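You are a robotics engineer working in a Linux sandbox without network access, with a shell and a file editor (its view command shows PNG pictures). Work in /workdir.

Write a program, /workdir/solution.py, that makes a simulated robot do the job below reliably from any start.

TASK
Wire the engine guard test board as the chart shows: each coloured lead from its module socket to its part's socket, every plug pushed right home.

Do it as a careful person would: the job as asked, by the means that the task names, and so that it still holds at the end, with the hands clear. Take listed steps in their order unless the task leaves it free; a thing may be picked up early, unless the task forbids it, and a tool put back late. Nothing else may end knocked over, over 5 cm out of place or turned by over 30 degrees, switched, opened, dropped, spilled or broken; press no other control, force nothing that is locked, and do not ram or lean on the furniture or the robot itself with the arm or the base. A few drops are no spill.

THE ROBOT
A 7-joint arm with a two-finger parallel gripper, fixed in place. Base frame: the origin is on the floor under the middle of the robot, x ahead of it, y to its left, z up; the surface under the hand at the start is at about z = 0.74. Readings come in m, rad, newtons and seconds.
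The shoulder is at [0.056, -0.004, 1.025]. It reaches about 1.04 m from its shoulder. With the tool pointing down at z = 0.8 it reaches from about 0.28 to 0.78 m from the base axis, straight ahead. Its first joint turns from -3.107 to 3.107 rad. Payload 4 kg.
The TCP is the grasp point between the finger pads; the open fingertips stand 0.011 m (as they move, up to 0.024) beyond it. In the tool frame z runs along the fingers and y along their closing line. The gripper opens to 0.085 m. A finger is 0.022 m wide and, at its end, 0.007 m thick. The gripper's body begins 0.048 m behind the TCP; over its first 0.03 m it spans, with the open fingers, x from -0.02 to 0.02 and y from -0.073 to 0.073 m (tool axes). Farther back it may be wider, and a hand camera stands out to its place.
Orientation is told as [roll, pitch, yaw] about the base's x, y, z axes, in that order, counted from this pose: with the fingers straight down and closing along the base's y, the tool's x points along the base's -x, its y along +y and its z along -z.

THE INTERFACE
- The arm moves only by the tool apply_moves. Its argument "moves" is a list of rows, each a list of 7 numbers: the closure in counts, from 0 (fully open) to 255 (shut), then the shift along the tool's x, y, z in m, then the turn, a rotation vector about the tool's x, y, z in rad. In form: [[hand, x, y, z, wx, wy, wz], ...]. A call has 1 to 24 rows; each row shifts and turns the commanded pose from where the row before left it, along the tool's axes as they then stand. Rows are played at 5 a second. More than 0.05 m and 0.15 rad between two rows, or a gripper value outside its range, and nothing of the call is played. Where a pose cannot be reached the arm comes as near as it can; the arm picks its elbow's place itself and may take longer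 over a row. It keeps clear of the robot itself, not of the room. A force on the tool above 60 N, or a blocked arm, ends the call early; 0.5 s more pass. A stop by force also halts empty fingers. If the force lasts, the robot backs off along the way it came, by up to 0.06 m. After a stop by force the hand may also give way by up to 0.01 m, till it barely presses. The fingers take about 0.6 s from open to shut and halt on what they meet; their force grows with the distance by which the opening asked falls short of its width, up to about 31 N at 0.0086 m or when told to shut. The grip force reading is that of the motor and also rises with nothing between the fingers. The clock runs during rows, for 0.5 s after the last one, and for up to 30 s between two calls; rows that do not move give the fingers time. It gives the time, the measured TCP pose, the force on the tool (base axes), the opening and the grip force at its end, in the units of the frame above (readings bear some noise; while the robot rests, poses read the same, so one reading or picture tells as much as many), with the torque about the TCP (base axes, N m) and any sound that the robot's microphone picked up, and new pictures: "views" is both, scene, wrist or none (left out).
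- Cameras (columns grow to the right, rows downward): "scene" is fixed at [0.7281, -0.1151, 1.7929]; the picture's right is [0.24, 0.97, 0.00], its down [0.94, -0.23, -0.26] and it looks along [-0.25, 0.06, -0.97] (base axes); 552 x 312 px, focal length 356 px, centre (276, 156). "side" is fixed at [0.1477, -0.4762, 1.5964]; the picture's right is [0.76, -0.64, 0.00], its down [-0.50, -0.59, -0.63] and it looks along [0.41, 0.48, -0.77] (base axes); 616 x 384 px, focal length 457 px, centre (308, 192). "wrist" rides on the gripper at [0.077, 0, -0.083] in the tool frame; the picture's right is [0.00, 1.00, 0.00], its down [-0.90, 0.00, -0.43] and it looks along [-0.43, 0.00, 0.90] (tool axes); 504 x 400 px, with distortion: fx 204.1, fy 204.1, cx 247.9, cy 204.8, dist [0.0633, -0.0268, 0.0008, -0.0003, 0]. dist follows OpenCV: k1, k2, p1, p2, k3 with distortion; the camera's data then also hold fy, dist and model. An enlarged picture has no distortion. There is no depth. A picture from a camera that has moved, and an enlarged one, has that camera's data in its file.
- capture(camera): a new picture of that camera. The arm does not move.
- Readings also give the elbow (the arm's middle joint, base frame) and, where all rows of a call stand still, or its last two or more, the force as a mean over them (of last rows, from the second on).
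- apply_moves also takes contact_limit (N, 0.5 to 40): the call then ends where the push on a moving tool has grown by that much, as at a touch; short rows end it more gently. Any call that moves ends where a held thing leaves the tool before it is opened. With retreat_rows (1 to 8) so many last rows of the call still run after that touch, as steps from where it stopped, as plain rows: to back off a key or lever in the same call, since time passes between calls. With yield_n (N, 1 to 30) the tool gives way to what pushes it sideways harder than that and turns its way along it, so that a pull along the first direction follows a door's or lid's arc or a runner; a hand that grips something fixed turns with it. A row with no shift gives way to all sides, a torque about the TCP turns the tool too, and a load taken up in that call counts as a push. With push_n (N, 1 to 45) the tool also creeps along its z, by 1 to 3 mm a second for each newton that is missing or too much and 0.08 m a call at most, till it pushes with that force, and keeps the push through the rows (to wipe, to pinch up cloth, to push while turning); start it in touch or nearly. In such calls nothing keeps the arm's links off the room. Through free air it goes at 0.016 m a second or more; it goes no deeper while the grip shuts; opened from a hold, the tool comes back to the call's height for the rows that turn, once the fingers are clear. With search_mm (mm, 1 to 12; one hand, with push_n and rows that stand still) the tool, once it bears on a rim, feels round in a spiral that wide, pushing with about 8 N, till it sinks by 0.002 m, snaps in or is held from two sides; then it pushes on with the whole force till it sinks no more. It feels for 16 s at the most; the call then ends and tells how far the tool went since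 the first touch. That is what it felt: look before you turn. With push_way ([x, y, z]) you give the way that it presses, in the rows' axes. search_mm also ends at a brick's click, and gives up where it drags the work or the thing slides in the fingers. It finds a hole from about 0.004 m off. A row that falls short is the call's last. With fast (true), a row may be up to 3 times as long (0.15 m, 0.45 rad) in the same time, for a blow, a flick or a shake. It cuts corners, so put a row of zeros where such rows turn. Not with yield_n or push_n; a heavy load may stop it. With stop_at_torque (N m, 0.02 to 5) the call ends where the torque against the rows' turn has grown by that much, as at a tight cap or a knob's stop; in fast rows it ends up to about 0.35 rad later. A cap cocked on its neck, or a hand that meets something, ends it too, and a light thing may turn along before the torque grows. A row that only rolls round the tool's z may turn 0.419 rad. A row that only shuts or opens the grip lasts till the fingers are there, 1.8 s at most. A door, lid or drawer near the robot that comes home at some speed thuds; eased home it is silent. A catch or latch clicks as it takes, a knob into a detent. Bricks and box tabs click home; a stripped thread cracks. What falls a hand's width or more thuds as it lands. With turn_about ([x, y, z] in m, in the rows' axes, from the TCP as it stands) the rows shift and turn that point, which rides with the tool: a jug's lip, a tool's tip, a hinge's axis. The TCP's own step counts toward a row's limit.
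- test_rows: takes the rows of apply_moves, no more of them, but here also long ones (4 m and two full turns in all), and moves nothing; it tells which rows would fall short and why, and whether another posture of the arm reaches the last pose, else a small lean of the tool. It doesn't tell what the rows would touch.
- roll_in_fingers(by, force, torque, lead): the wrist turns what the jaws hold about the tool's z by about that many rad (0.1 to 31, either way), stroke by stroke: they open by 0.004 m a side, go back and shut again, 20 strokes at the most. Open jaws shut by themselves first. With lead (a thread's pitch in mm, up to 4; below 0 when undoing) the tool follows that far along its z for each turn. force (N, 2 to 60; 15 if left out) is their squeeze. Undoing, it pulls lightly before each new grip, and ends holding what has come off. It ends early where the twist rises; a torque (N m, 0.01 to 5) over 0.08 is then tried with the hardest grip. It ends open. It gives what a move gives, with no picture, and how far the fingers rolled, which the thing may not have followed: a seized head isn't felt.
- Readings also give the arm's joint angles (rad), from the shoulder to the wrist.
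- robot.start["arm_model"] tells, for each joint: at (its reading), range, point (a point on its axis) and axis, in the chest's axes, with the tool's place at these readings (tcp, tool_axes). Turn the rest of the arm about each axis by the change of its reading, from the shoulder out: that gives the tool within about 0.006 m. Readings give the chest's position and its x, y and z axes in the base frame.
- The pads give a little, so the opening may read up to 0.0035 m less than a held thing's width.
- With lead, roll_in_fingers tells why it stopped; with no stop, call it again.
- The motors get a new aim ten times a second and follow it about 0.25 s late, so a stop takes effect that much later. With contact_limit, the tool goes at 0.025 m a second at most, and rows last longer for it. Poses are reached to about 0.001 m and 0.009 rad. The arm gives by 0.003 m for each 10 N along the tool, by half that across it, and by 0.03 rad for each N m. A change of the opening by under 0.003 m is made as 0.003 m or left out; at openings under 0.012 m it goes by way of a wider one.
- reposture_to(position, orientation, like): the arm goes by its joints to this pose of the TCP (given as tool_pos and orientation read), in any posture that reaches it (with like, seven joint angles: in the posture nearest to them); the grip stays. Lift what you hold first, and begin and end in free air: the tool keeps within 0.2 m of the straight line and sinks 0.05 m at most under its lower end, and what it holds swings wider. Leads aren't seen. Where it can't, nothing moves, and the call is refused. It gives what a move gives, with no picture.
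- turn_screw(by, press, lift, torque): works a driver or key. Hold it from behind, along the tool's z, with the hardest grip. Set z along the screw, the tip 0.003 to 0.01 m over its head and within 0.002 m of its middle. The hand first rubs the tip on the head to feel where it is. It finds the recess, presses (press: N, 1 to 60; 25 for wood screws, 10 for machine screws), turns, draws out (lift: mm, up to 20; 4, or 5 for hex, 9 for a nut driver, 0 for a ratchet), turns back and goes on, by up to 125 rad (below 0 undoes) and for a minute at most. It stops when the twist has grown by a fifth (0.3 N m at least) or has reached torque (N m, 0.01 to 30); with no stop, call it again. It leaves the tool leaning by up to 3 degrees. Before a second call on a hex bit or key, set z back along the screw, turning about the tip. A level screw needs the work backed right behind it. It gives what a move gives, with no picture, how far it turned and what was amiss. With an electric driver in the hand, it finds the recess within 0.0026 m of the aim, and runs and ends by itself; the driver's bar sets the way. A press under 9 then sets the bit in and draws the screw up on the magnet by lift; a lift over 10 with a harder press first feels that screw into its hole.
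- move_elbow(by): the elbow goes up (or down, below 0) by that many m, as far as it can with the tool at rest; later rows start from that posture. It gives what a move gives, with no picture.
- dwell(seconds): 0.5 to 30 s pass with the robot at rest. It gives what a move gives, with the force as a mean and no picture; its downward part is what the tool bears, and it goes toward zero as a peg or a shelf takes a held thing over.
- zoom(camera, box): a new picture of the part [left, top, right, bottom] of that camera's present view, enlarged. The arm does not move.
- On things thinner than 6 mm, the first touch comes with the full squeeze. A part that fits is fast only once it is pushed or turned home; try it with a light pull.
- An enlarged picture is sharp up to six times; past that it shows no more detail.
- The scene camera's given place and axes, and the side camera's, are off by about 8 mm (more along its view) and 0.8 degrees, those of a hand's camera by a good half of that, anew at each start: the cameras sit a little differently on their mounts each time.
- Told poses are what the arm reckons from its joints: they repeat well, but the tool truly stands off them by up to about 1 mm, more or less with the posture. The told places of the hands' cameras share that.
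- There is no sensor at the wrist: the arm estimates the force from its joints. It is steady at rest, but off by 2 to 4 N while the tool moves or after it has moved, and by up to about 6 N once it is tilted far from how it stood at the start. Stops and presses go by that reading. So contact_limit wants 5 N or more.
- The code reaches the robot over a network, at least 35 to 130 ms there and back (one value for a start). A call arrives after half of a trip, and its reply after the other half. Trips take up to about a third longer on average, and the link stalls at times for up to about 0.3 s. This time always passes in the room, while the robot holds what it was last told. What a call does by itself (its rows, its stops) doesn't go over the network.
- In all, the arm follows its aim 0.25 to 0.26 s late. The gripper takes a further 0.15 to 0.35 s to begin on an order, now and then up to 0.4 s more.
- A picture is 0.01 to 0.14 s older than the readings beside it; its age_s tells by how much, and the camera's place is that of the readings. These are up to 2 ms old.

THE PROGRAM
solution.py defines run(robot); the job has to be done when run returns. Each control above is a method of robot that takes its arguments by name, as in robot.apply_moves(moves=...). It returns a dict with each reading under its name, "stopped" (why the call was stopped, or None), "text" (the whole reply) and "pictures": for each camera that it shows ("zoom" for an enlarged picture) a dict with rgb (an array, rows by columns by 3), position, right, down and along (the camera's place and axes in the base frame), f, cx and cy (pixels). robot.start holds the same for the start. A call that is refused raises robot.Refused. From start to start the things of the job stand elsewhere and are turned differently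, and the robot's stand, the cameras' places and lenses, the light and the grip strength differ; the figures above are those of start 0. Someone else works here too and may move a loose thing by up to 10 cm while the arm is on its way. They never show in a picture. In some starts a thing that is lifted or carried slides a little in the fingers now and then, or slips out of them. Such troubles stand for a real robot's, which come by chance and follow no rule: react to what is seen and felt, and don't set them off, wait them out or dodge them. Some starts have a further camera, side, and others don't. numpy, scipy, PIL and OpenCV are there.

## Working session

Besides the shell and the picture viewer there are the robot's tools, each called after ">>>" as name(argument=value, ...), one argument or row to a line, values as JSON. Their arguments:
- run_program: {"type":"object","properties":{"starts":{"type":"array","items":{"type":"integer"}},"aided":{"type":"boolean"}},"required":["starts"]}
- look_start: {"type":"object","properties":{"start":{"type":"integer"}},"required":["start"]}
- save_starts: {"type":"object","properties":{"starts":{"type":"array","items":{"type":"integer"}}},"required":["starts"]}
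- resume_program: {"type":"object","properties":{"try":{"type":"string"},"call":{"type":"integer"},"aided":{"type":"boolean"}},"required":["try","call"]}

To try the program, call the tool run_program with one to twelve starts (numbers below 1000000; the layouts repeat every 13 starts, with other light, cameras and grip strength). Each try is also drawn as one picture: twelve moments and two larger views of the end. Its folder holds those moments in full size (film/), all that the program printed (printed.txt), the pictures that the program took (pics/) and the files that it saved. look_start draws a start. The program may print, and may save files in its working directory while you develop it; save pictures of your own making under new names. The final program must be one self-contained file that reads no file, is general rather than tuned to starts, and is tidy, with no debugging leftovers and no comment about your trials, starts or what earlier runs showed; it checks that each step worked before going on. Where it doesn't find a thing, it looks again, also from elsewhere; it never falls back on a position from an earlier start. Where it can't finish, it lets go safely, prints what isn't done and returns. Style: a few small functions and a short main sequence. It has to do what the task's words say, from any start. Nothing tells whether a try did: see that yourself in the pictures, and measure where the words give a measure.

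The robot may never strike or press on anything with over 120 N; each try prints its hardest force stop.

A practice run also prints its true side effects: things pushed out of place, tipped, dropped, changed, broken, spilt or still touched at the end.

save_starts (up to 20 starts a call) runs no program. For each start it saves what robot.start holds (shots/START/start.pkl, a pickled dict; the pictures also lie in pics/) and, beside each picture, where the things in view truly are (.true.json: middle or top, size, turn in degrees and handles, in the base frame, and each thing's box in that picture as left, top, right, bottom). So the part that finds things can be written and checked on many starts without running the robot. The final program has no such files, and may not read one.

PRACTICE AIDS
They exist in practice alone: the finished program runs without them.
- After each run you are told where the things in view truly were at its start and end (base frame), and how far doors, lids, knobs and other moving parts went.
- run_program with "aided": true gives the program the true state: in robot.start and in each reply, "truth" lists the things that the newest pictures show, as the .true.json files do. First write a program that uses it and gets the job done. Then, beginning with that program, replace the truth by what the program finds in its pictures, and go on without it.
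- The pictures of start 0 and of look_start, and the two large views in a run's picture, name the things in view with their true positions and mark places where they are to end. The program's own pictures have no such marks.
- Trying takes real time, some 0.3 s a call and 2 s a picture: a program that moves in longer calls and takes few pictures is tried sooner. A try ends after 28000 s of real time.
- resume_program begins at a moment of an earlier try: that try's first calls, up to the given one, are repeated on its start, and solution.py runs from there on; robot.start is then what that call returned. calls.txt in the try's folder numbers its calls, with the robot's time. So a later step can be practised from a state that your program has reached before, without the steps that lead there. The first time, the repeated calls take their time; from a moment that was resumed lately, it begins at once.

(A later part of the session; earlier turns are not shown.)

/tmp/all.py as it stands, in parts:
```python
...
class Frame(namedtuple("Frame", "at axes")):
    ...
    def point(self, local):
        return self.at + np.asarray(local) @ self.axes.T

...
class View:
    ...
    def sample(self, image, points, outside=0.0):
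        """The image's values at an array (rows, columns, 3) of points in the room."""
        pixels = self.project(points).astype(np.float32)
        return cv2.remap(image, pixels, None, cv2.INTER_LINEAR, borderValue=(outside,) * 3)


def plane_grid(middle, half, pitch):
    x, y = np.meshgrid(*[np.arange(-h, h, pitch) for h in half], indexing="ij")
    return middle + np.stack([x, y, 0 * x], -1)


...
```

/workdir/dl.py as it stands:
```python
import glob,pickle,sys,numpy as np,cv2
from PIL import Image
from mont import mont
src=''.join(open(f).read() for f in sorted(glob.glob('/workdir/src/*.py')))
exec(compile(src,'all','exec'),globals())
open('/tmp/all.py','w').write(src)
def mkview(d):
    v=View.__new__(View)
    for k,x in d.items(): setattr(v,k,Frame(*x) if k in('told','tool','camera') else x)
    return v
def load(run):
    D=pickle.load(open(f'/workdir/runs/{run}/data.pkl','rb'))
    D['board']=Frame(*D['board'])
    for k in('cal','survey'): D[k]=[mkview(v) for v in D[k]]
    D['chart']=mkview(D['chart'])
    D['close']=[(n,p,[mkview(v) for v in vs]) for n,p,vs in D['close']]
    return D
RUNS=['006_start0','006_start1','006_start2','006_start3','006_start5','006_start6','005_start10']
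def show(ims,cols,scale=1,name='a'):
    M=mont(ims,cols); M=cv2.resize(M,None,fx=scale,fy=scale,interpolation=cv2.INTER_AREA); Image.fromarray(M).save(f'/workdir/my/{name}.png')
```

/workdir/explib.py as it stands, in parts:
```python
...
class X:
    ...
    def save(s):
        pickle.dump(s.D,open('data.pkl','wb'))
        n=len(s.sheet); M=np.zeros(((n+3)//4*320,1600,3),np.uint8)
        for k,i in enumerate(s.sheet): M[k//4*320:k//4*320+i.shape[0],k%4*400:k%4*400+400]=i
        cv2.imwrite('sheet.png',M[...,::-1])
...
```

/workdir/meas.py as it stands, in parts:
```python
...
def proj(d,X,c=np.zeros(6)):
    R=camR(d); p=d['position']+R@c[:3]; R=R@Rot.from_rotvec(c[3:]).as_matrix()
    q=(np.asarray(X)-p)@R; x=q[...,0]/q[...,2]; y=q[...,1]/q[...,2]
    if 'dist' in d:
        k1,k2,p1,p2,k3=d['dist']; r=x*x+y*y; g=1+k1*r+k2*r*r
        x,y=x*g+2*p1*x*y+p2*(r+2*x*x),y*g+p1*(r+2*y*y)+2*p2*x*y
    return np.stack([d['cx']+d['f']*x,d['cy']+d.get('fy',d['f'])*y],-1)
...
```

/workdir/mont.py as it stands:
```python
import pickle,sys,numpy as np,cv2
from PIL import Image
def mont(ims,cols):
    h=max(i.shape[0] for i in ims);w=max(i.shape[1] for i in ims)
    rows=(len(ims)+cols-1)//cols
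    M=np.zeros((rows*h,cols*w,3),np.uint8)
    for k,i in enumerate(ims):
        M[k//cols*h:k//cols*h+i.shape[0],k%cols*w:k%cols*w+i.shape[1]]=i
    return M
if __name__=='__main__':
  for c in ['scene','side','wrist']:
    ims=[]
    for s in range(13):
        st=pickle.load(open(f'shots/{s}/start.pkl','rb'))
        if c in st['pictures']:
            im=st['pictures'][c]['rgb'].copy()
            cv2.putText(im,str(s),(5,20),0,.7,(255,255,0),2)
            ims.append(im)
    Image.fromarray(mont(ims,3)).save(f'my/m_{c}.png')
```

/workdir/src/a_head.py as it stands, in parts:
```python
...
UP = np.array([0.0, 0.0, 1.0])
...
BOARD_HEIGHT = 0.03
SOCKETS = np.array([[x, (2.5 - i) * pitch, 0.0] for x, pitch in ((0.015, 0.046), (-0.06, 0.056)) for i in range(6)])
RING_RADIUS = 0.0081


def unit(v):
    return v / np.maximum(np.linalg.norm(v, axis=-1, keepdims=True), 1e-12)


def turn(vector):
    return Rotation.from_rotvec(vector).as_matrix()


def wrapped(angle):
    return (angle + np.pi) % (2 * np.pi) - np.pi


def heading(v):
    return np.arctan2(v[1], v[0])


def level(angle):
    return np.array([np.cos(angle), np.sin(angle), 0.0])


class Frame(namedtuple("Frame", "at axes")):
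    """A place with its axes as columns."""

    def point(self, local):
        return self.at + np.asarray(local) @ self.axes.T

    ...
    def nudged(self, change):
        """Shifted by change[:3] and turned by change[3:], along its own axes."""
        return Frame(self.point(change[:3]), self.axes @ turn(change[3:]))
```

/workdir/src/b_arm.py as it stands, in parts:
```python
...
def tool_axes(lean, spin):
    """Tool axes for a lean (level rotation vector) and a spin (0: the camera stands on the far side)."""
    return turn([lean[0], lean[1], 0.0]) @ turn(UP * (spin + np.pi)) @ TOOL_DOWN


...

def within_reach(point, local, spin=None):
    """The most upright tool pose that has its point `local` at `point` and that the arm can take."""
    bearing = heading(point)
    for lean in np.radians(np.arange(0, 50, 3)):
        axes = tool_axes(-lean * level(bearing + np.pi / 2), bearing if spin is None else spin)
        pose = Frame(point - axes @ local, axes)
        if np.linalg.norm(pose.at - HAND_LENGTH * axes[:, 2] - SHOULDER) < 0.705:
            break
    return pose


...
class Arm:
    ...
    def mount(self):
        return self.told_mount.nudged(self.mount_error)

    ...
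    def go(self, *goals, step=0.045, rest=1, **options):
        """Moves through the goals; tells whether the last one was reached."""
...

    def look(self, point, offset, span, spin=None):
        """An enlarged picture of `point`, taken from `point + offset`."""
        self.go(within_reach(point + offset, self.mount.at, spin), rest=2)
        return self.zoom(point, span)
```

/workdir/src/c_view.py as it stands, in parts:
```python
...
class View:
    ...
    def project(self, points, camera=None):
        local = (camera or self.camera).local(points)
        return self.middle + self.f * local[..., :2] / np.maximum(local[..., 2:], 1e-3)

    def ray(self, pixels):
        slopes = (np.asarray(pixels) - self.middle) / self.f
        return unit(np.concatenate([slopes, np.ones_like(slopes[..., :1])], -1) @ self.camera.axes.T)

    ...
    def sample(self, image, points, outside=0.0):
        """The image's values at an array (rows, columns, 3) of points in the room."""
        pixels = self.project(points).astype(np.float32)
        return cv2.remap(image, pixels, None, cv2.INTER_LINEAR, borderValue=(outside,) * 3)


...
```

```bash
cd /workdir; python3 -c "
from meas import *
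import json
DD=pickle.load(open('runs/003_start7/data.pkl','rb'));c=np.load('my/cal7.npy')[:6]
b,e=[d for d in DD if d['tag']=='room']
def solve(d,px,mk,x0):
    r=least_squares(lambda x:proj(d,mk(x),c)-px,x0); return np.round(mk(r.x),3)
print('table back edge',solve(b,(120,100),lambda x:np.array([x[0],x[1],.74]),[1,0]), solve(b,(390,103),lambda x:np.array([x[0],x[1],.74]),[1,0]))
print('corner',solve(e,(262,178),lambda x:np.array([x[0],x[1],.74]),[1,-.5]))
g=b['rgb'].mean(2)
print(b['rgb'][300:400:5,10].tolist())
for wx in (1.0,1.03):
  J=solve(b,(250,316),lambda x:np.array([wx,x[0],x[1]]),[0,1.3]);print('junction',J)
  print('front',solve(b,(10,379),lambda x:np.array([x[0],x[1],J[2]]),[.8,-.5]))
s=pickle.load(open('shots/0/start.pkl','rb'))['pictures']['scene'];c=np.zeros(6)
for z in (1.3,1.4,1.5): print(solve(s,(300,268),lambda x:np.array([x[0],x[1],z]),[.8,0]))
s=pickle.load(open('shots/3/start.pkl','rb'))['pictures']['side']
for z in (1.3,1.4,1.5): print(solve(s,(460,262),lambda x:np.array([x[0],x[1],z]),[.8,0]))
s=pickle.load(open('shots/7/start.pkl','rb'))['pictures']['side']
for z in (1.3,1.4,1.5): print(solve(s,(160,180),lambda x:np.array([x[0],x[1],z]),[.8,0]))
D=[pickle.load(open(f'shots/{k}/start.pkl','rb'))['pictures'][n]['rgb'] for k,n in ((0,'scene'),(3,'side'),(7,'side'))]
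for im,p in zip(D,((300,268),(460,262),(160,180))): cv2.circle(im,p,3,(255,0,255),-1)
from mont import mont
Image.fromarray(cv2.resize(mont(D,3),None,fx=.75,fy=.75)).save('my/a.png')
"
```

```text
table back edge [ 0.979 -0.462  0.74 ] [0.99  0.374 0.74 ]
corner [ 0.966 -0.579  0.74 ]
[[128, 104, 79], [118, 97, 74], [114, 94, 71], [102, 80, 64], [94, 76, 59], [92, 75, 58], [89, 71, 55], [87, 71, 53], [92, 72, 54], [94, 75, 56], [99, 78, 62], [73, 49, 24], [85, 59, 30], [82, 59, 31], [83, 57, 31], [128, 96, 57], [131, 95, 56], [122, 100, 78], [40, 32, 19], [40, 32, 23]]
junction [ 1.    -0.057  1.416]
front [ 0.756 -0.544  1.416]
junction [ 1.03  -0.056  1.432]
front [ 0.775 -0.566  1.432]
[ 0.755 -0.089  1.3  ]
[ 0.75  -0.094  1.4  ]
[ 0.744 -0.1    1.5  ]
[ 0.793 -0.032  1.3  ]
[ 0.769 -0.069  1.4  ]
[ 0.746 -0.107  1.5  ]
[ 0.757 -0.065  1.3  ]
[ 0.744 -0.023  1.4  ]
[0.731 0.019 1.5  ]
```

View /workdir/my/a.png

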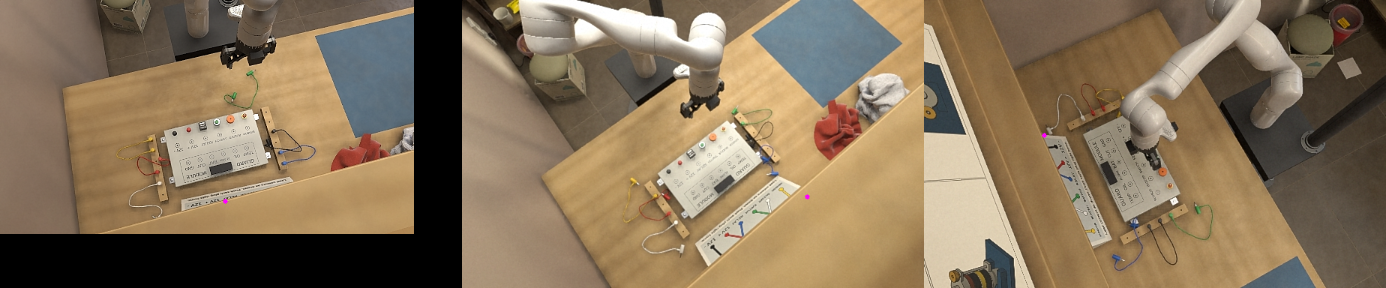

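```bash
cd /workdir; python3 -c "
from dl import *
D=load('006_start2');b=D['board']
G=plane_grid(b.point([0,0,-.028]),(.15,.27),.0005)
o=[]
for v,sl in ((D['survey'][0],slice(780,1080)),(D['survey'][5],slice(0,300))):
    im=v.sample(v.rgb,G)[:,sl].copy(); o.append(im.transpose(1,0,2).copy())
for im in o:
    for k in range(0,600,40): cv2.line(im,(k,0),(k,8),(0,255,255)); cv2.putText(im,str(int(k/2-150)),(k,20),0,.35,(0,255,255))
for im,v0 in zip(o,(120,-270)):
    for k in range(0,300,40): cv2.line(im,(0,k),(8,k),(0,255,255)); cv2.putText(im,str(int(k/2+v0)),(10,k),0,.35,(0,255,255))
show(o,2)
"
```

```text
(no output)
```

View /workdir/my/a.png

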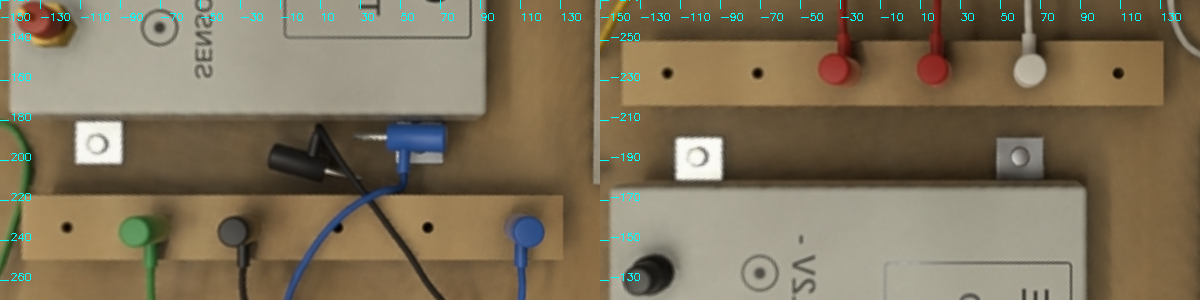

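```bash
cd /workdir; python3 - <<'E'
s=open('src/a_head.py').read()
s=s.replace('''RING_RADIUS = 0.0081
''','''RING_RADIUS = 0.0081
RACK_HOLES = np.array([[0.042 * (i - 2.5), y, -0.005] for y in (0.232, -0.232) for i in range(6)])
# Fixed things as (low corner, high corner, the lead colours that they could be mistaken for).
FIXTURES = [((-0.13, -0.18, -0.03), (0.09, 0.18, 0.0), "white"),
            ((0.051, -0.042, 0.0), (0.08, 0.042, 0.016), "black"),
            ((-0.126, 0.217, -0.03), (0.126, 0.247, -0.005), ""),
            ((-0.126, -0.247, -0.03), (0.126, -0.217, -0.005), "")]
FIXTURES += [((-0.108 - r, y - r, 0.0), (-0.108 + r, y + r, h), alike) for y, r, h, alike in (
    (0.14, 0.011, 0.03, "red yellow"), (0.084, 0.015, 0.018, "red yellow"), (0.028, 0.013, 0.026, "green white black"),
    (-0.028, 0.014, 0.024, "black white"), (-0.084, 0.009, 0.018, "red"), (-0.14, 0.009, 0.018, "black"))]
FIXTURES += [((x - 0.012, y - 0.011, -0.03), (x + 0.012, y + 0.011, -0.027), "white black")
             for x in (-0.1, 0.06) for y in (0.191, -0.191)]
TABLE_LOW, TABLE_HIGH = np.array([-0.42, -0.51, -0.1]), np.array([0.37, 0.6, -BOARD_HEIGHT])

# The chart's frame: origin amid its dots; x up the sheet, y to the left, z out of the sheet.
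CHART_DOTS = np.array([[x, (2.5 - i) * 0.058, 0.0] for x in (0.068, -0.068) for i in range(6)])
CHART_SLOPE = np.radians(59)

# A plug's frame: origin where the pin leaves the body; z along the pin, x along the cord's sleeve.
PLUG_RADIUS, PLUG_LENGTH, PIN_LENGTH = 0.007, 0.028, 0.018
SLEEVE_Z, SLEEVE_RADIUS, SLEEVE_END = -0.007, 0.003, 0.017
PLUG_MIDDLE = np.array([0.0, 0.0, -PLUG_LENGTH / 2])
PIN_TIP = np.array([0.0, 0.0, PIN_LENGTH])
CORD_LENGTH = 0.32

COLOURS = ("yellow", "green", "white", "red", "blue", "black")
HUES = {"yellow": (39.5, 65, 0.56), "green": (85, 170, 0.24), "red": (-25, 17, 0.48), "blue": (205, 245, 0.32)}
''')
s+='''class Box(namedtuple("Box", "frame low high alike", defaults=[""])):
    """A block between two corners in a frame."""

    def distance(self, points):
        local = self.frame.local(points)
        beyond = np.maximum(self.low - local, local - self.high)
        return np.linalg.norm(np.maximum(beyond, 0), axis=-1) + np.minimum(beyond.max(-1), 0)

    def hit(self, eye, rays, margin=0.0):
        """How far each ray goes till it meets the block."""
        start, slope = self.frame.local(eye), 1 / (rays @ self.frame.axes + 1e-12)
        one, other = (self.low - start - margin) * slope, (self.high - start + margin) * slope
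        enter, leave = np.minimum(one, other).max(-1), np.maximum(one, other).min(-1)
        return np.where((enter < leave) & (enter > 0), enter, np.inf)


def fingertip(width):
    """How far the fingertips stand beyond the TCP at this opening."""
    return np.sqrt(0.057 ** 2 - (width / 2 - 0.005) ** 2) - 0.033


def hand_boxes(tool, width):
    """The fingers, then the rest of the hand and the wrist."""
    tip, y = fingertip(width), width / 2
    finger = [((-0.011, y, tip - 0.008), (0.011, y + 0.008, tip)),
              ((-0.011, y, tip - 0.038), (0.011, y + 0.014, tip - 0.008)),
              ((-0.014, y - 0.002, tip - 0.05), (0.014, y + 0.03, tip - 0.038))]
    finger += [((a[0], -b[1], a[2]), (b[0], -a[1], b[2])) for a, b in finger]
    rest = [((-0.02, -0.06 - y / 3, -0.085), (0.02, 0.06 + y / 3, tip - 0.055)),
            ((-0.04, -0.04, -0.15), (0.04, 0.04, -0.088)), ((-0.056, -0.02, -0.12), (-0.036, 0.02, -0.078)),
            ((0.062, -0.015, -0.108), (0.094, 0.015, -0.078)), ((0.035, -0.045, -0.168), (0.08, 0.045, -0.138)),
            ((-0.046, -0.046, -0.36), (0.046, 0.046, -0.15))]
    return [Box(tool, low, high) for low, high in finger + rest]


'''
open('src/a_head.py','w').write(s)

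s=open('src/b_arm.py').read()
s=s.replace('''def within_reach(point, local, spin=None):
    """The most upright tool pose that has its point `local` at `point` and that the arm can take."""
    bearing = heading(point)
    for lean in np.radians(np.arange(0, 50, 3)):
        axes = tool_axes(-lean * level(bearing + np.pi / 2), bearing if spin is None else spin)
''','''def within_reach(point, local, spin=0.0, least_lean=0.0):
    """The most upright tool pose that has its point `local` at `point` and that the arm can take."""
    for lean in np.arange(max(least_lean, 0.0), 0.9, 0.05):
        axes = tool_axes(-lean * level(heading(point) + np.pi / 2), spin)
''')
s=s.replace('''    def look(self, point, offset, span, spin=None):
        """An enlarged picture of `point`, taken from `point + offset`."""
        self.go(within_reach(point + offset, self.mount.at, spin), rest=2)
''','''    def look(self, point, offset, span):
        """An enlarged picture of `point`, taken from `point + offset`."""
        lean = np.arctan2(0.4 * span - offset[0], offset[2]) - 0.33
        self.go(within_reach(point + offset, self.mount.at, least_lean=min(lean, 0.7)), rest=2)
''')
open('src/b_arm.py','w').write(s)

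s=open('src/c_view.py').read()
s=s.replace('''        """The image's values at an array (rows, columns, 3) of points in the room."""
        pixels = self.project(points).astype(np.float32)
        return cv2.remap(image, pixels, None, cv2.INTER_LINEAR, borderValue=(outside,) * 3)
''','''        """The image's values at an array (rows, ..., 3) of points in the room."""
        pixels = self.project(points).astype(np.float32).reshape(len(points), -1, 2)
        values = cv2.remap(image, pixels, None, cv2.INTER_LINEAR, borderValue=(outside,) * 3)
        return values.reshape(points.shape[:-1] + image.shape[2:])

    def ranges(self, boxes, margin=0.0):
        """For each pixel, how far off the nearest of the boxes is."""
        rows, columns = self.rgb.shape[:2]
        rays = self.ray(np.stack(np.meshgrid(np.arange(0.5, columns, 2), np.arange(0.5, rows, 2)), -1))
        nearest = np.min([np.full(rays.shape[:2], 9.0)] + [b.hit(self.camera.at, rays, margin) for b in boxes], 0)
        return cv2.resize(nearest.astype(np.float32), (columns, rows), interpolation=cv2.INTER_NEAREST)

    def balanced(self, grey):
        return cv2.GaussianBlur(self.rgb.astype(np.float32) / grey.astype(np.float32), (0, 0), 1)


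def ramp(x, edge, width):
    return np.clip((x - edge) / width + 0.5, 0, 1)


def likeness(image, colour):
    """How much each pixel (0 to 1) looks like this lead colour; the board's grey is 1 in the image."""
    hue, saturation, value = np.moveaxis(cv2.cvtColor(image, cv2.COLOR_RGB2HSV), -1, 0)
    if colour == "black":
        return ramp(-value, -0.56, 0.14) * ramp(-saturation * value / (value + 0.08), -0.18, 0.1)
    if colour == "white":
        return ramp(value, 0.58, 0.15) * ramp(-saturation, -0.21, 0.1)
    low, high, vivid = HUES[colour]
    hue = (hue + 60) % 360 - 60
    return ramp(hue, low, 4) * ramp(-hue, -high, 8) * ramp(saturation, vivid, 0.12) * ramp(value, 0.15, 0.1)


def thickness(mask):
    """For each pixel of a mask, the distance to its edge."""
    solid = cv2.morphologyEx((mask > 0.5).astype(np.uint8), cv2.MORPH_CLOSE, np.ones((3, 3), np.uint8))
    return cv2.distanceTransform(solid, cv2.DIST_L2, 5)
''')
open('src/c_view.py','w').write(s)

s=open('src/d_board.py').read()
s+='''class Bench:
    """What is known of the table: the board, the chart and where the plugs were last seen."""

    def __init__(self, board, views):
        self.board, self.chart = board, None
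        self.table_z = board.at[2] - BOARD_HEIGHT
        patch = plane_grid(board.point([-0.02, 0.0, 0.0]), (0.05, 0.1), 0.004)
        self.grey = np.nanmedian([v.sample(v.rgb.astype(np.float32), patch, np.nan) for v in views], (0, 1, 2))
        self.loose = {colour: [] for colour in COLOURS}
        self.plugged = {}

    def fixtures(self):
        boxes = [Box(self.board, *fixture) for fixture in FIXTURES] + [Box(self.board, TABLE_LOW, TABLE_HIGH)]
        if self.chart:
            boxes.append(Box(self.chart, (-0.14, -0.203, -0.004), (0.175, 0.203, 0.0), " ".join(COLOURS)))
        return boxes


'''
open('src/d_board.py','w').write(s)
E
cat > src/e_plug.py <<'E'
# ---------------------------------------------------------------- finding plugs

def blobs(bench, view, colour):
    """Rough places of the things in a view that have this colour and a plug's thickness."""
    fixtures = bench.fixtures()
    floor = view.ranges(fixtures)
    alike = view.ranges([b for b in fixtures if colour in b.alike] + hand_boxes(view.tool, view.width)[:7], 0.002)
    mask = likeness(view.balanced(bench.grey), colour) * (alike > floor)
    radius = thickness(mask) * (np.minimum(floor, 1) - 0.015) / view.f
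    _, patch = cv2.connectedComponents((radius > 0.003).astype(np.uint8))
    radius[np.isin(patch, patch[radius > 0.0115])] = 0
    radius = cv2.GaussianBlur(radius, (0, 0), 0.002 * view.f / np.median(floor))
    places = []
    while radius.max() > 0.0036:
        row, column = np.unravel_index(radius.argmax(), radius.shape)
        places.append((radius.max(), view.camera.at + view.ray([column, row]) * (floor[row, column] - 0.011)))
        cv2.circle(radius, (int(column), int(row)), int(0.022 * view.f / floor[row, column]), 0, -1)
    return places


def outline(at, axes, eye):
    """Points on the outlines of plugs (at: n x 3, axes: n x 3 x 3) as seen from `eye`, and outward normals."""
    fillet = 0.0008
    radius, arc = PLUG_RADIUS - fillet, np.linspace(0.2, np.pi - 0.2, 11)[:, None]
    at, sleeve, axis = at[:, None], axes[:, None, :, 0], axes[:, None, :, 2]
    points, normals = [], []
    for way, z in ((1, -fillet), (-1, fillet - PLUG_LENGTH)):
        sight = unit(at + z * axis - eye)
        facing = np.sum(axis * sight, -1, keepdims=True)
        side = unit(np.cross(axis, sight))
        normal = unit(side * abs(facing) * np.cos(arc) + way * np.cross(sight, side) * np.sin(arc))
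        rim = side * np.cos(arc) - way * np.sign(facing) * np.cross(side, axis) * np.sin(arc)
        points.append(at + z * axis + radius * rim + fillet * normal)
        normals.append(normal)
    for line, size, middles in ((axis, PLUG_RADIUS, at + np.linspace(-0.002, -0.026, 10)[:, None] * axis),
                                (sleeve, SLEEVE_RADIUS, at + SLEEVE_Z * axis + np.linspace(0.01, 0.016, 4)[:, None] * sleeve)):
        side = unit(np.cross(line, middles - eye))
        points += [middles + size * side, middles - size * side]
        normals += [side, -side]
    return np.concatenate(points, 1), np.concatenate(normals, 1)


class Silhouette:
    """What one view shows of the plugs of one colour."""

    def __init__(self, bench, view, colour):
        self.view, self.image = view, view.balanced(bench.grey)
        self.mask = likeness(self.image, colour)
        self.soft = cv2.GaussianBlur(self.mask, (0, 0), view.f / 250)
        self.free = view.ranges(bench.fixtures() + hand_boxes(view.tool, view.width + 0.003)[:7])

    def visible(self, points):
        return self.view.sample(self.free, points) > np.linalg.norm(points - self.view.camera.at, axis=-1) - 0.004

    def contrast(self, at, axes, gap):
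        """For each plug pose and outline point, how much more of the colour lies inside than outside."""
        points, normals = outline(at, axes, self.view.camera.at)
        inside, outside = (self.view.sample(self.soft, points + g * normals) for g in (-gap, gap))
        return np.where(self.visible(points), inside * (1.25 - outside), 0.4)

    def edges(self, plug, search):
        """For each outline point: where the picture has that edge, the outward normal, and how clear it is."""
        points, normals = (a[0] for a in outline(plug.at[None], plug.axes[None], self.view.camera.at))
        steps = np.arange(-search - 0.0008, search + 0.00085, 0.0001)
        lines = points[:, None] + steps[:, None] * normals[:, None]
        colours, mask = np.sqrt(self.view.sample(self.image, lines) + 0.02), self.view.sample(self.mask, lines)
        change = colours[:, 10:-6] - colours[:, 6:-10]
        slope = np.linalg.norm(change - 0.7 * change.mean(-1, keepdims=True), axis=-1)
        clear = slope * (0.03 + mask[:, :-16]) * (1.3 - mask[:, 16:]) * (1 - 0.4 * (steps[8:-8] / search) ** 2)
        peak = clear.argmax(1)
        near = slope ** 4 * (abs(np.arange(slope.shape[1]) - peak[:, None]) <= 3) + 1e-15
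        found = points + normals * (near @ steps[8:-8] / near.sum(1))[:, None]
        return found, normals, np.clip(clear.max(1) / 0.02 - 0.15, 0, 1) * self.visible(points + 0.001 * normals)


def best_poses(shapes, at, axes, gap, count, part=slice(0, -8)):
    score = sum(s.contrast(at, axes, gap)[:, part].mean(1) for s in shapes)
    return [Frame(at[i], axes[i]) for i in np.argsort(-score)[:count]]


def scatter(plug, shift, swing, count, rng):
    """Poses round a plug's, turned about its middle; the first is its own."""
    noise = rng.normal(size=(count, 6)) * (np.arange(count) > 0)[:, None]
    axes = plug.axes @ turn(swing * noise[:, 3:] * [1, 1, 0])
    return plug.point(PLUG_MIDDLE) + shift * noise[:, :3] - axes @ PLUG_MIDDLE, axes


def with_sleeve(shapes, plug):
    """The same body, with its pin and sleeve on the sides where the pictures show the sleeve."""
    axes = np.array([plug.axes @ turn([flip, 0, 0]) @ turn(UP * angle)
                     for flip in (0, np.pi) for angle in np.arange(0, 2 * np.pi, 0.13)])
    return best_poses(shapes, plug.point(PLUG_MIDDLE) - axes @ PLUG_MIDDLE, axes, 0.0013, 1, slice(-8, None))[0]


def snap(shapes, plug, prior=lambda plug: [], searches=(0.002, 0.0012, 0.0007)):
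    """Moves a plug's outline onto the pictures' edges; gives the pose and the share of edges that agree."""
    for search in searches:
        edges = [s.edges(plug, search) for s in shapes]

        def gaps(change):
            moved, all_gaps = plug.nudged(change), []
            for shape, (found, normals, _) in zip(shapes, edges):
                eye = shape.view.camera.at
                points = outline(moved.at[None], moved.axes[None], eye)[0][0]
                along = np.linalg.norm(found - eye, axis=1, keepdims=True)
                all_gaps.append(np.sum((eye + unit(points - eye) * along - found) * normals, 1))
            return np.concatenate(all_gaps)

        weight = np.concatenate([e[2] for e in edges])
        fit = least_squares(lambda c: np.r_[gaps(c) * weight / (search / 4), prior(plug.nudged(c)), c[3:] * 2],
                            np.zeros(6), loss="cauchy", x_scale=[0.001] * 3 + [0.05] * 3, max_nfev=12)
        agreeing = np.mean((abs(gaps(fit.x)) < 0.0004) * weight)
        plug = plug.nudged(fit.x)
    return plug, agreeing


def fit_plug(bench, views, colour, near):
    """The pose of the plug of this colour that the views show within 3 cm of `near`, or None."""
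    shapes, rng = [Silhouette(bench, view, colour) for view in views], np.random.default_rng(0)
    grid = near + np.mgrid[-15:16, -15:16, -15:16].reshape(3, 31, -1).transpose(1, 2, 0) * 0.002
    depth = [np.where(s.visible(grid), s.view.sample(thickness(s.mask), grid) / s.view.f
                      * np.linalg.norm(grid - s.view.camera.at, axis=-1), 0.003) for s in shapes]
    core = np.mean(np.minimum(depth, PLUG_RADIUS), 0) - 0.02 * np.linalg.norm(grid - near, axis=-1)
    core[grid[..., 2] < bench.table_z + 0.004] = 0
    middles = grid.reshape(-1, 3)[rng.choice(np.argsort(-core.ravel())[:80], 3000)]
    axes = Rotation.random(3000, random_state=0).as_matrix()
    guesses = best_poses(shapes, middles - axes @ PLUG_MIDDLE, axes, 0.002, 5)
    for shift, swing in ((0.003, 0.2), (0.002, 0.12), (0.001, 0.08), (0.0006, 0.04)):
        guesses = [best_poses(shapes, *scatter(g, shift, swing, 100, rng), 0.0015, 1)[0] for g in guesses]
    plug = best_poses(shapes, *map(np.array, zip(*guesses)), 0.0015, 1)[0]
    plug, agreeing = snap(shapes, with_sleeve(shapes, plug))
    return plug, agreeing


E
cat > t_fit.py <<'E'
from dl import *
import time
def draw(v,plug,crop=True):
    im=v.rgb.copy()
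    P=outline(plug.at[None],plug.axes[None],v.camera.at)[0][0]
    for q in v.project(np.r_[P,plug.point([PIN_TIP])]): cv2.circle(im,(int(round(q[0])),int(round(q[1]))),2,(255,0,255),-1)
    return im
if __name__=='__main__':
  ims=[]
  for r in RUNS:
    D=load(r); B=Bench(D['board'],D['cal']); o=[]
    for n,p,vs in D['close']:
        if n=='white': continue
        t=[t for t in D['truth'] if np.allclose(t['centre'],p)][0]
        t0=time.time()
        plug,ag=fit_plug(B,vs,n.split()[0],p+[.004,-.005,.003])
        e=np.linalg.norm(plug.point([.005,0,-.005])-p)*1000
        tilt=np.degrees(np.arccos(-plug.axes[2,2])); yaw=np.degrees(wrapped(heading(plug.axes[:,0])-np.radians(t['yaw'])))
        o.append(f"{n[:3]} {e:.1f} {tilt-t['tilt']:.0f} {yaw:.0f} a{ag:.2f}")
        if e>2.5: ims+=[draw(v,plug) for v in vs]
    print(r[4:],' | '.join(o),round(time.time()-t0,1))
  if ims: show(ims[:18],6,.5)
E
python3 t_fit.py
```

```text
start0 yel 1.4 2 -2 a0.53 | yel 1.2 2 -1 a0.53 | red 1.4 2 1 a0.62 | red 0.6 -1 -0 a0.69 | gre 1.6 -5 -3 a0.61 | bla 0.6 5 -4 a0.37 | gre 1.1 4 -3 a0.58 | bla 58.6 61 -177 a0.33 | blu 4.7 15 9 a0.57 | blu 5.1 15 9 a0.56 0.6
start1 yel 1.5 2 1 a0.59 | red 1.2 2 1 a0.63 | red 0.9 2 -3 a0.69 | yel 1.5 -6 -1 a0.64 | gre 1.7 -2 -2 a0.64 | gre 0.8 -0 -2 a0.65 | bla 12.9 -63 64 a0.29 | bla 0.6 -4 -2 a0.51 | blu 6.0 16 12 a0.48 | blu 1.8 5 -3 a0.68 0.6
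start2 yel 0.8 5 -3 a0.73 | red 1.7 2 1 a0.64 | red 1.4 2 1 a0.66 | yel 1.2 1 -3 a0.71 | blu 1.3 -3 -1 a0.63 | gre 0.9 -1 -3 a0.66 | bla 2.8 1 -1 a0.56 | gre 4.5 13 4 a0.54 | bla 53.7 97 -169 a0.42 | blu 5.1 15 8 a0.56 0.6
start3 yel 1.1 -5 -2 a0.59 | yel 1.7 -0 2 a0.57 | red 1.7 -2 2 a0.63 | red 0.8 -1 -3 a0.64 | blu 1.5 -2 -1 a0.72 | blu 1.0 3 -1 a0.56 | bla 1.2 4 8 a0.52 | bla 24.5 49 156 a0.27 | gre 2.1 6 -3 a0.53 | gre 1.3 -3 -3 a0.67 0.7
start5 yel 1.2 4 -2 a0.65 | red 1.5 2 -1 a0.61 | red 1.5 2 1 a0.65 | yel 1.6 -2 -2 a0.65 | blu 1.5 4 -2 a0.62 | gre 1.6 -2 -3 a0.63 | gre 4.3 12 6 a0.57 | bla 7.6 21 20 a0.41 | bla 7.8 21 19 a0.38 | blu 1.6 -6 -2 a0.73 0.7
start6 yel 1.3 8 -3 a0.71 | red 1.3 2 2 a0.62 | red 1.4 -4 -2 a0.62 | yel 0.6 0 -3 a0.61 | gre 0.3 5 -2 a0.67 | gre 0.5 5 -3 a0.64 | bla 7.9 21 16 a0.32 | bla 7.0 21 20 a0.43 | blu 6.8 21 21 a0.45 | blu 6.3 20 21 a0.44 0.7
start10 yel 2.3 -6 -2 a0.63 | yel 1.0 2 0 a0.49 | red 1.7 2 -1 a0.50 | red 1.7 3 -1 a0.49 | bla 2.7 -10 -1 a0.36 | gre 1.8 5 -2 a0.47 | gre 4.9 12 2 a0.38 | bla 7.9 21 20 a0.42 | blu 4.0 6 -3 a0.51 | blu 2.3 -11 -2 a0.48 0.6
```

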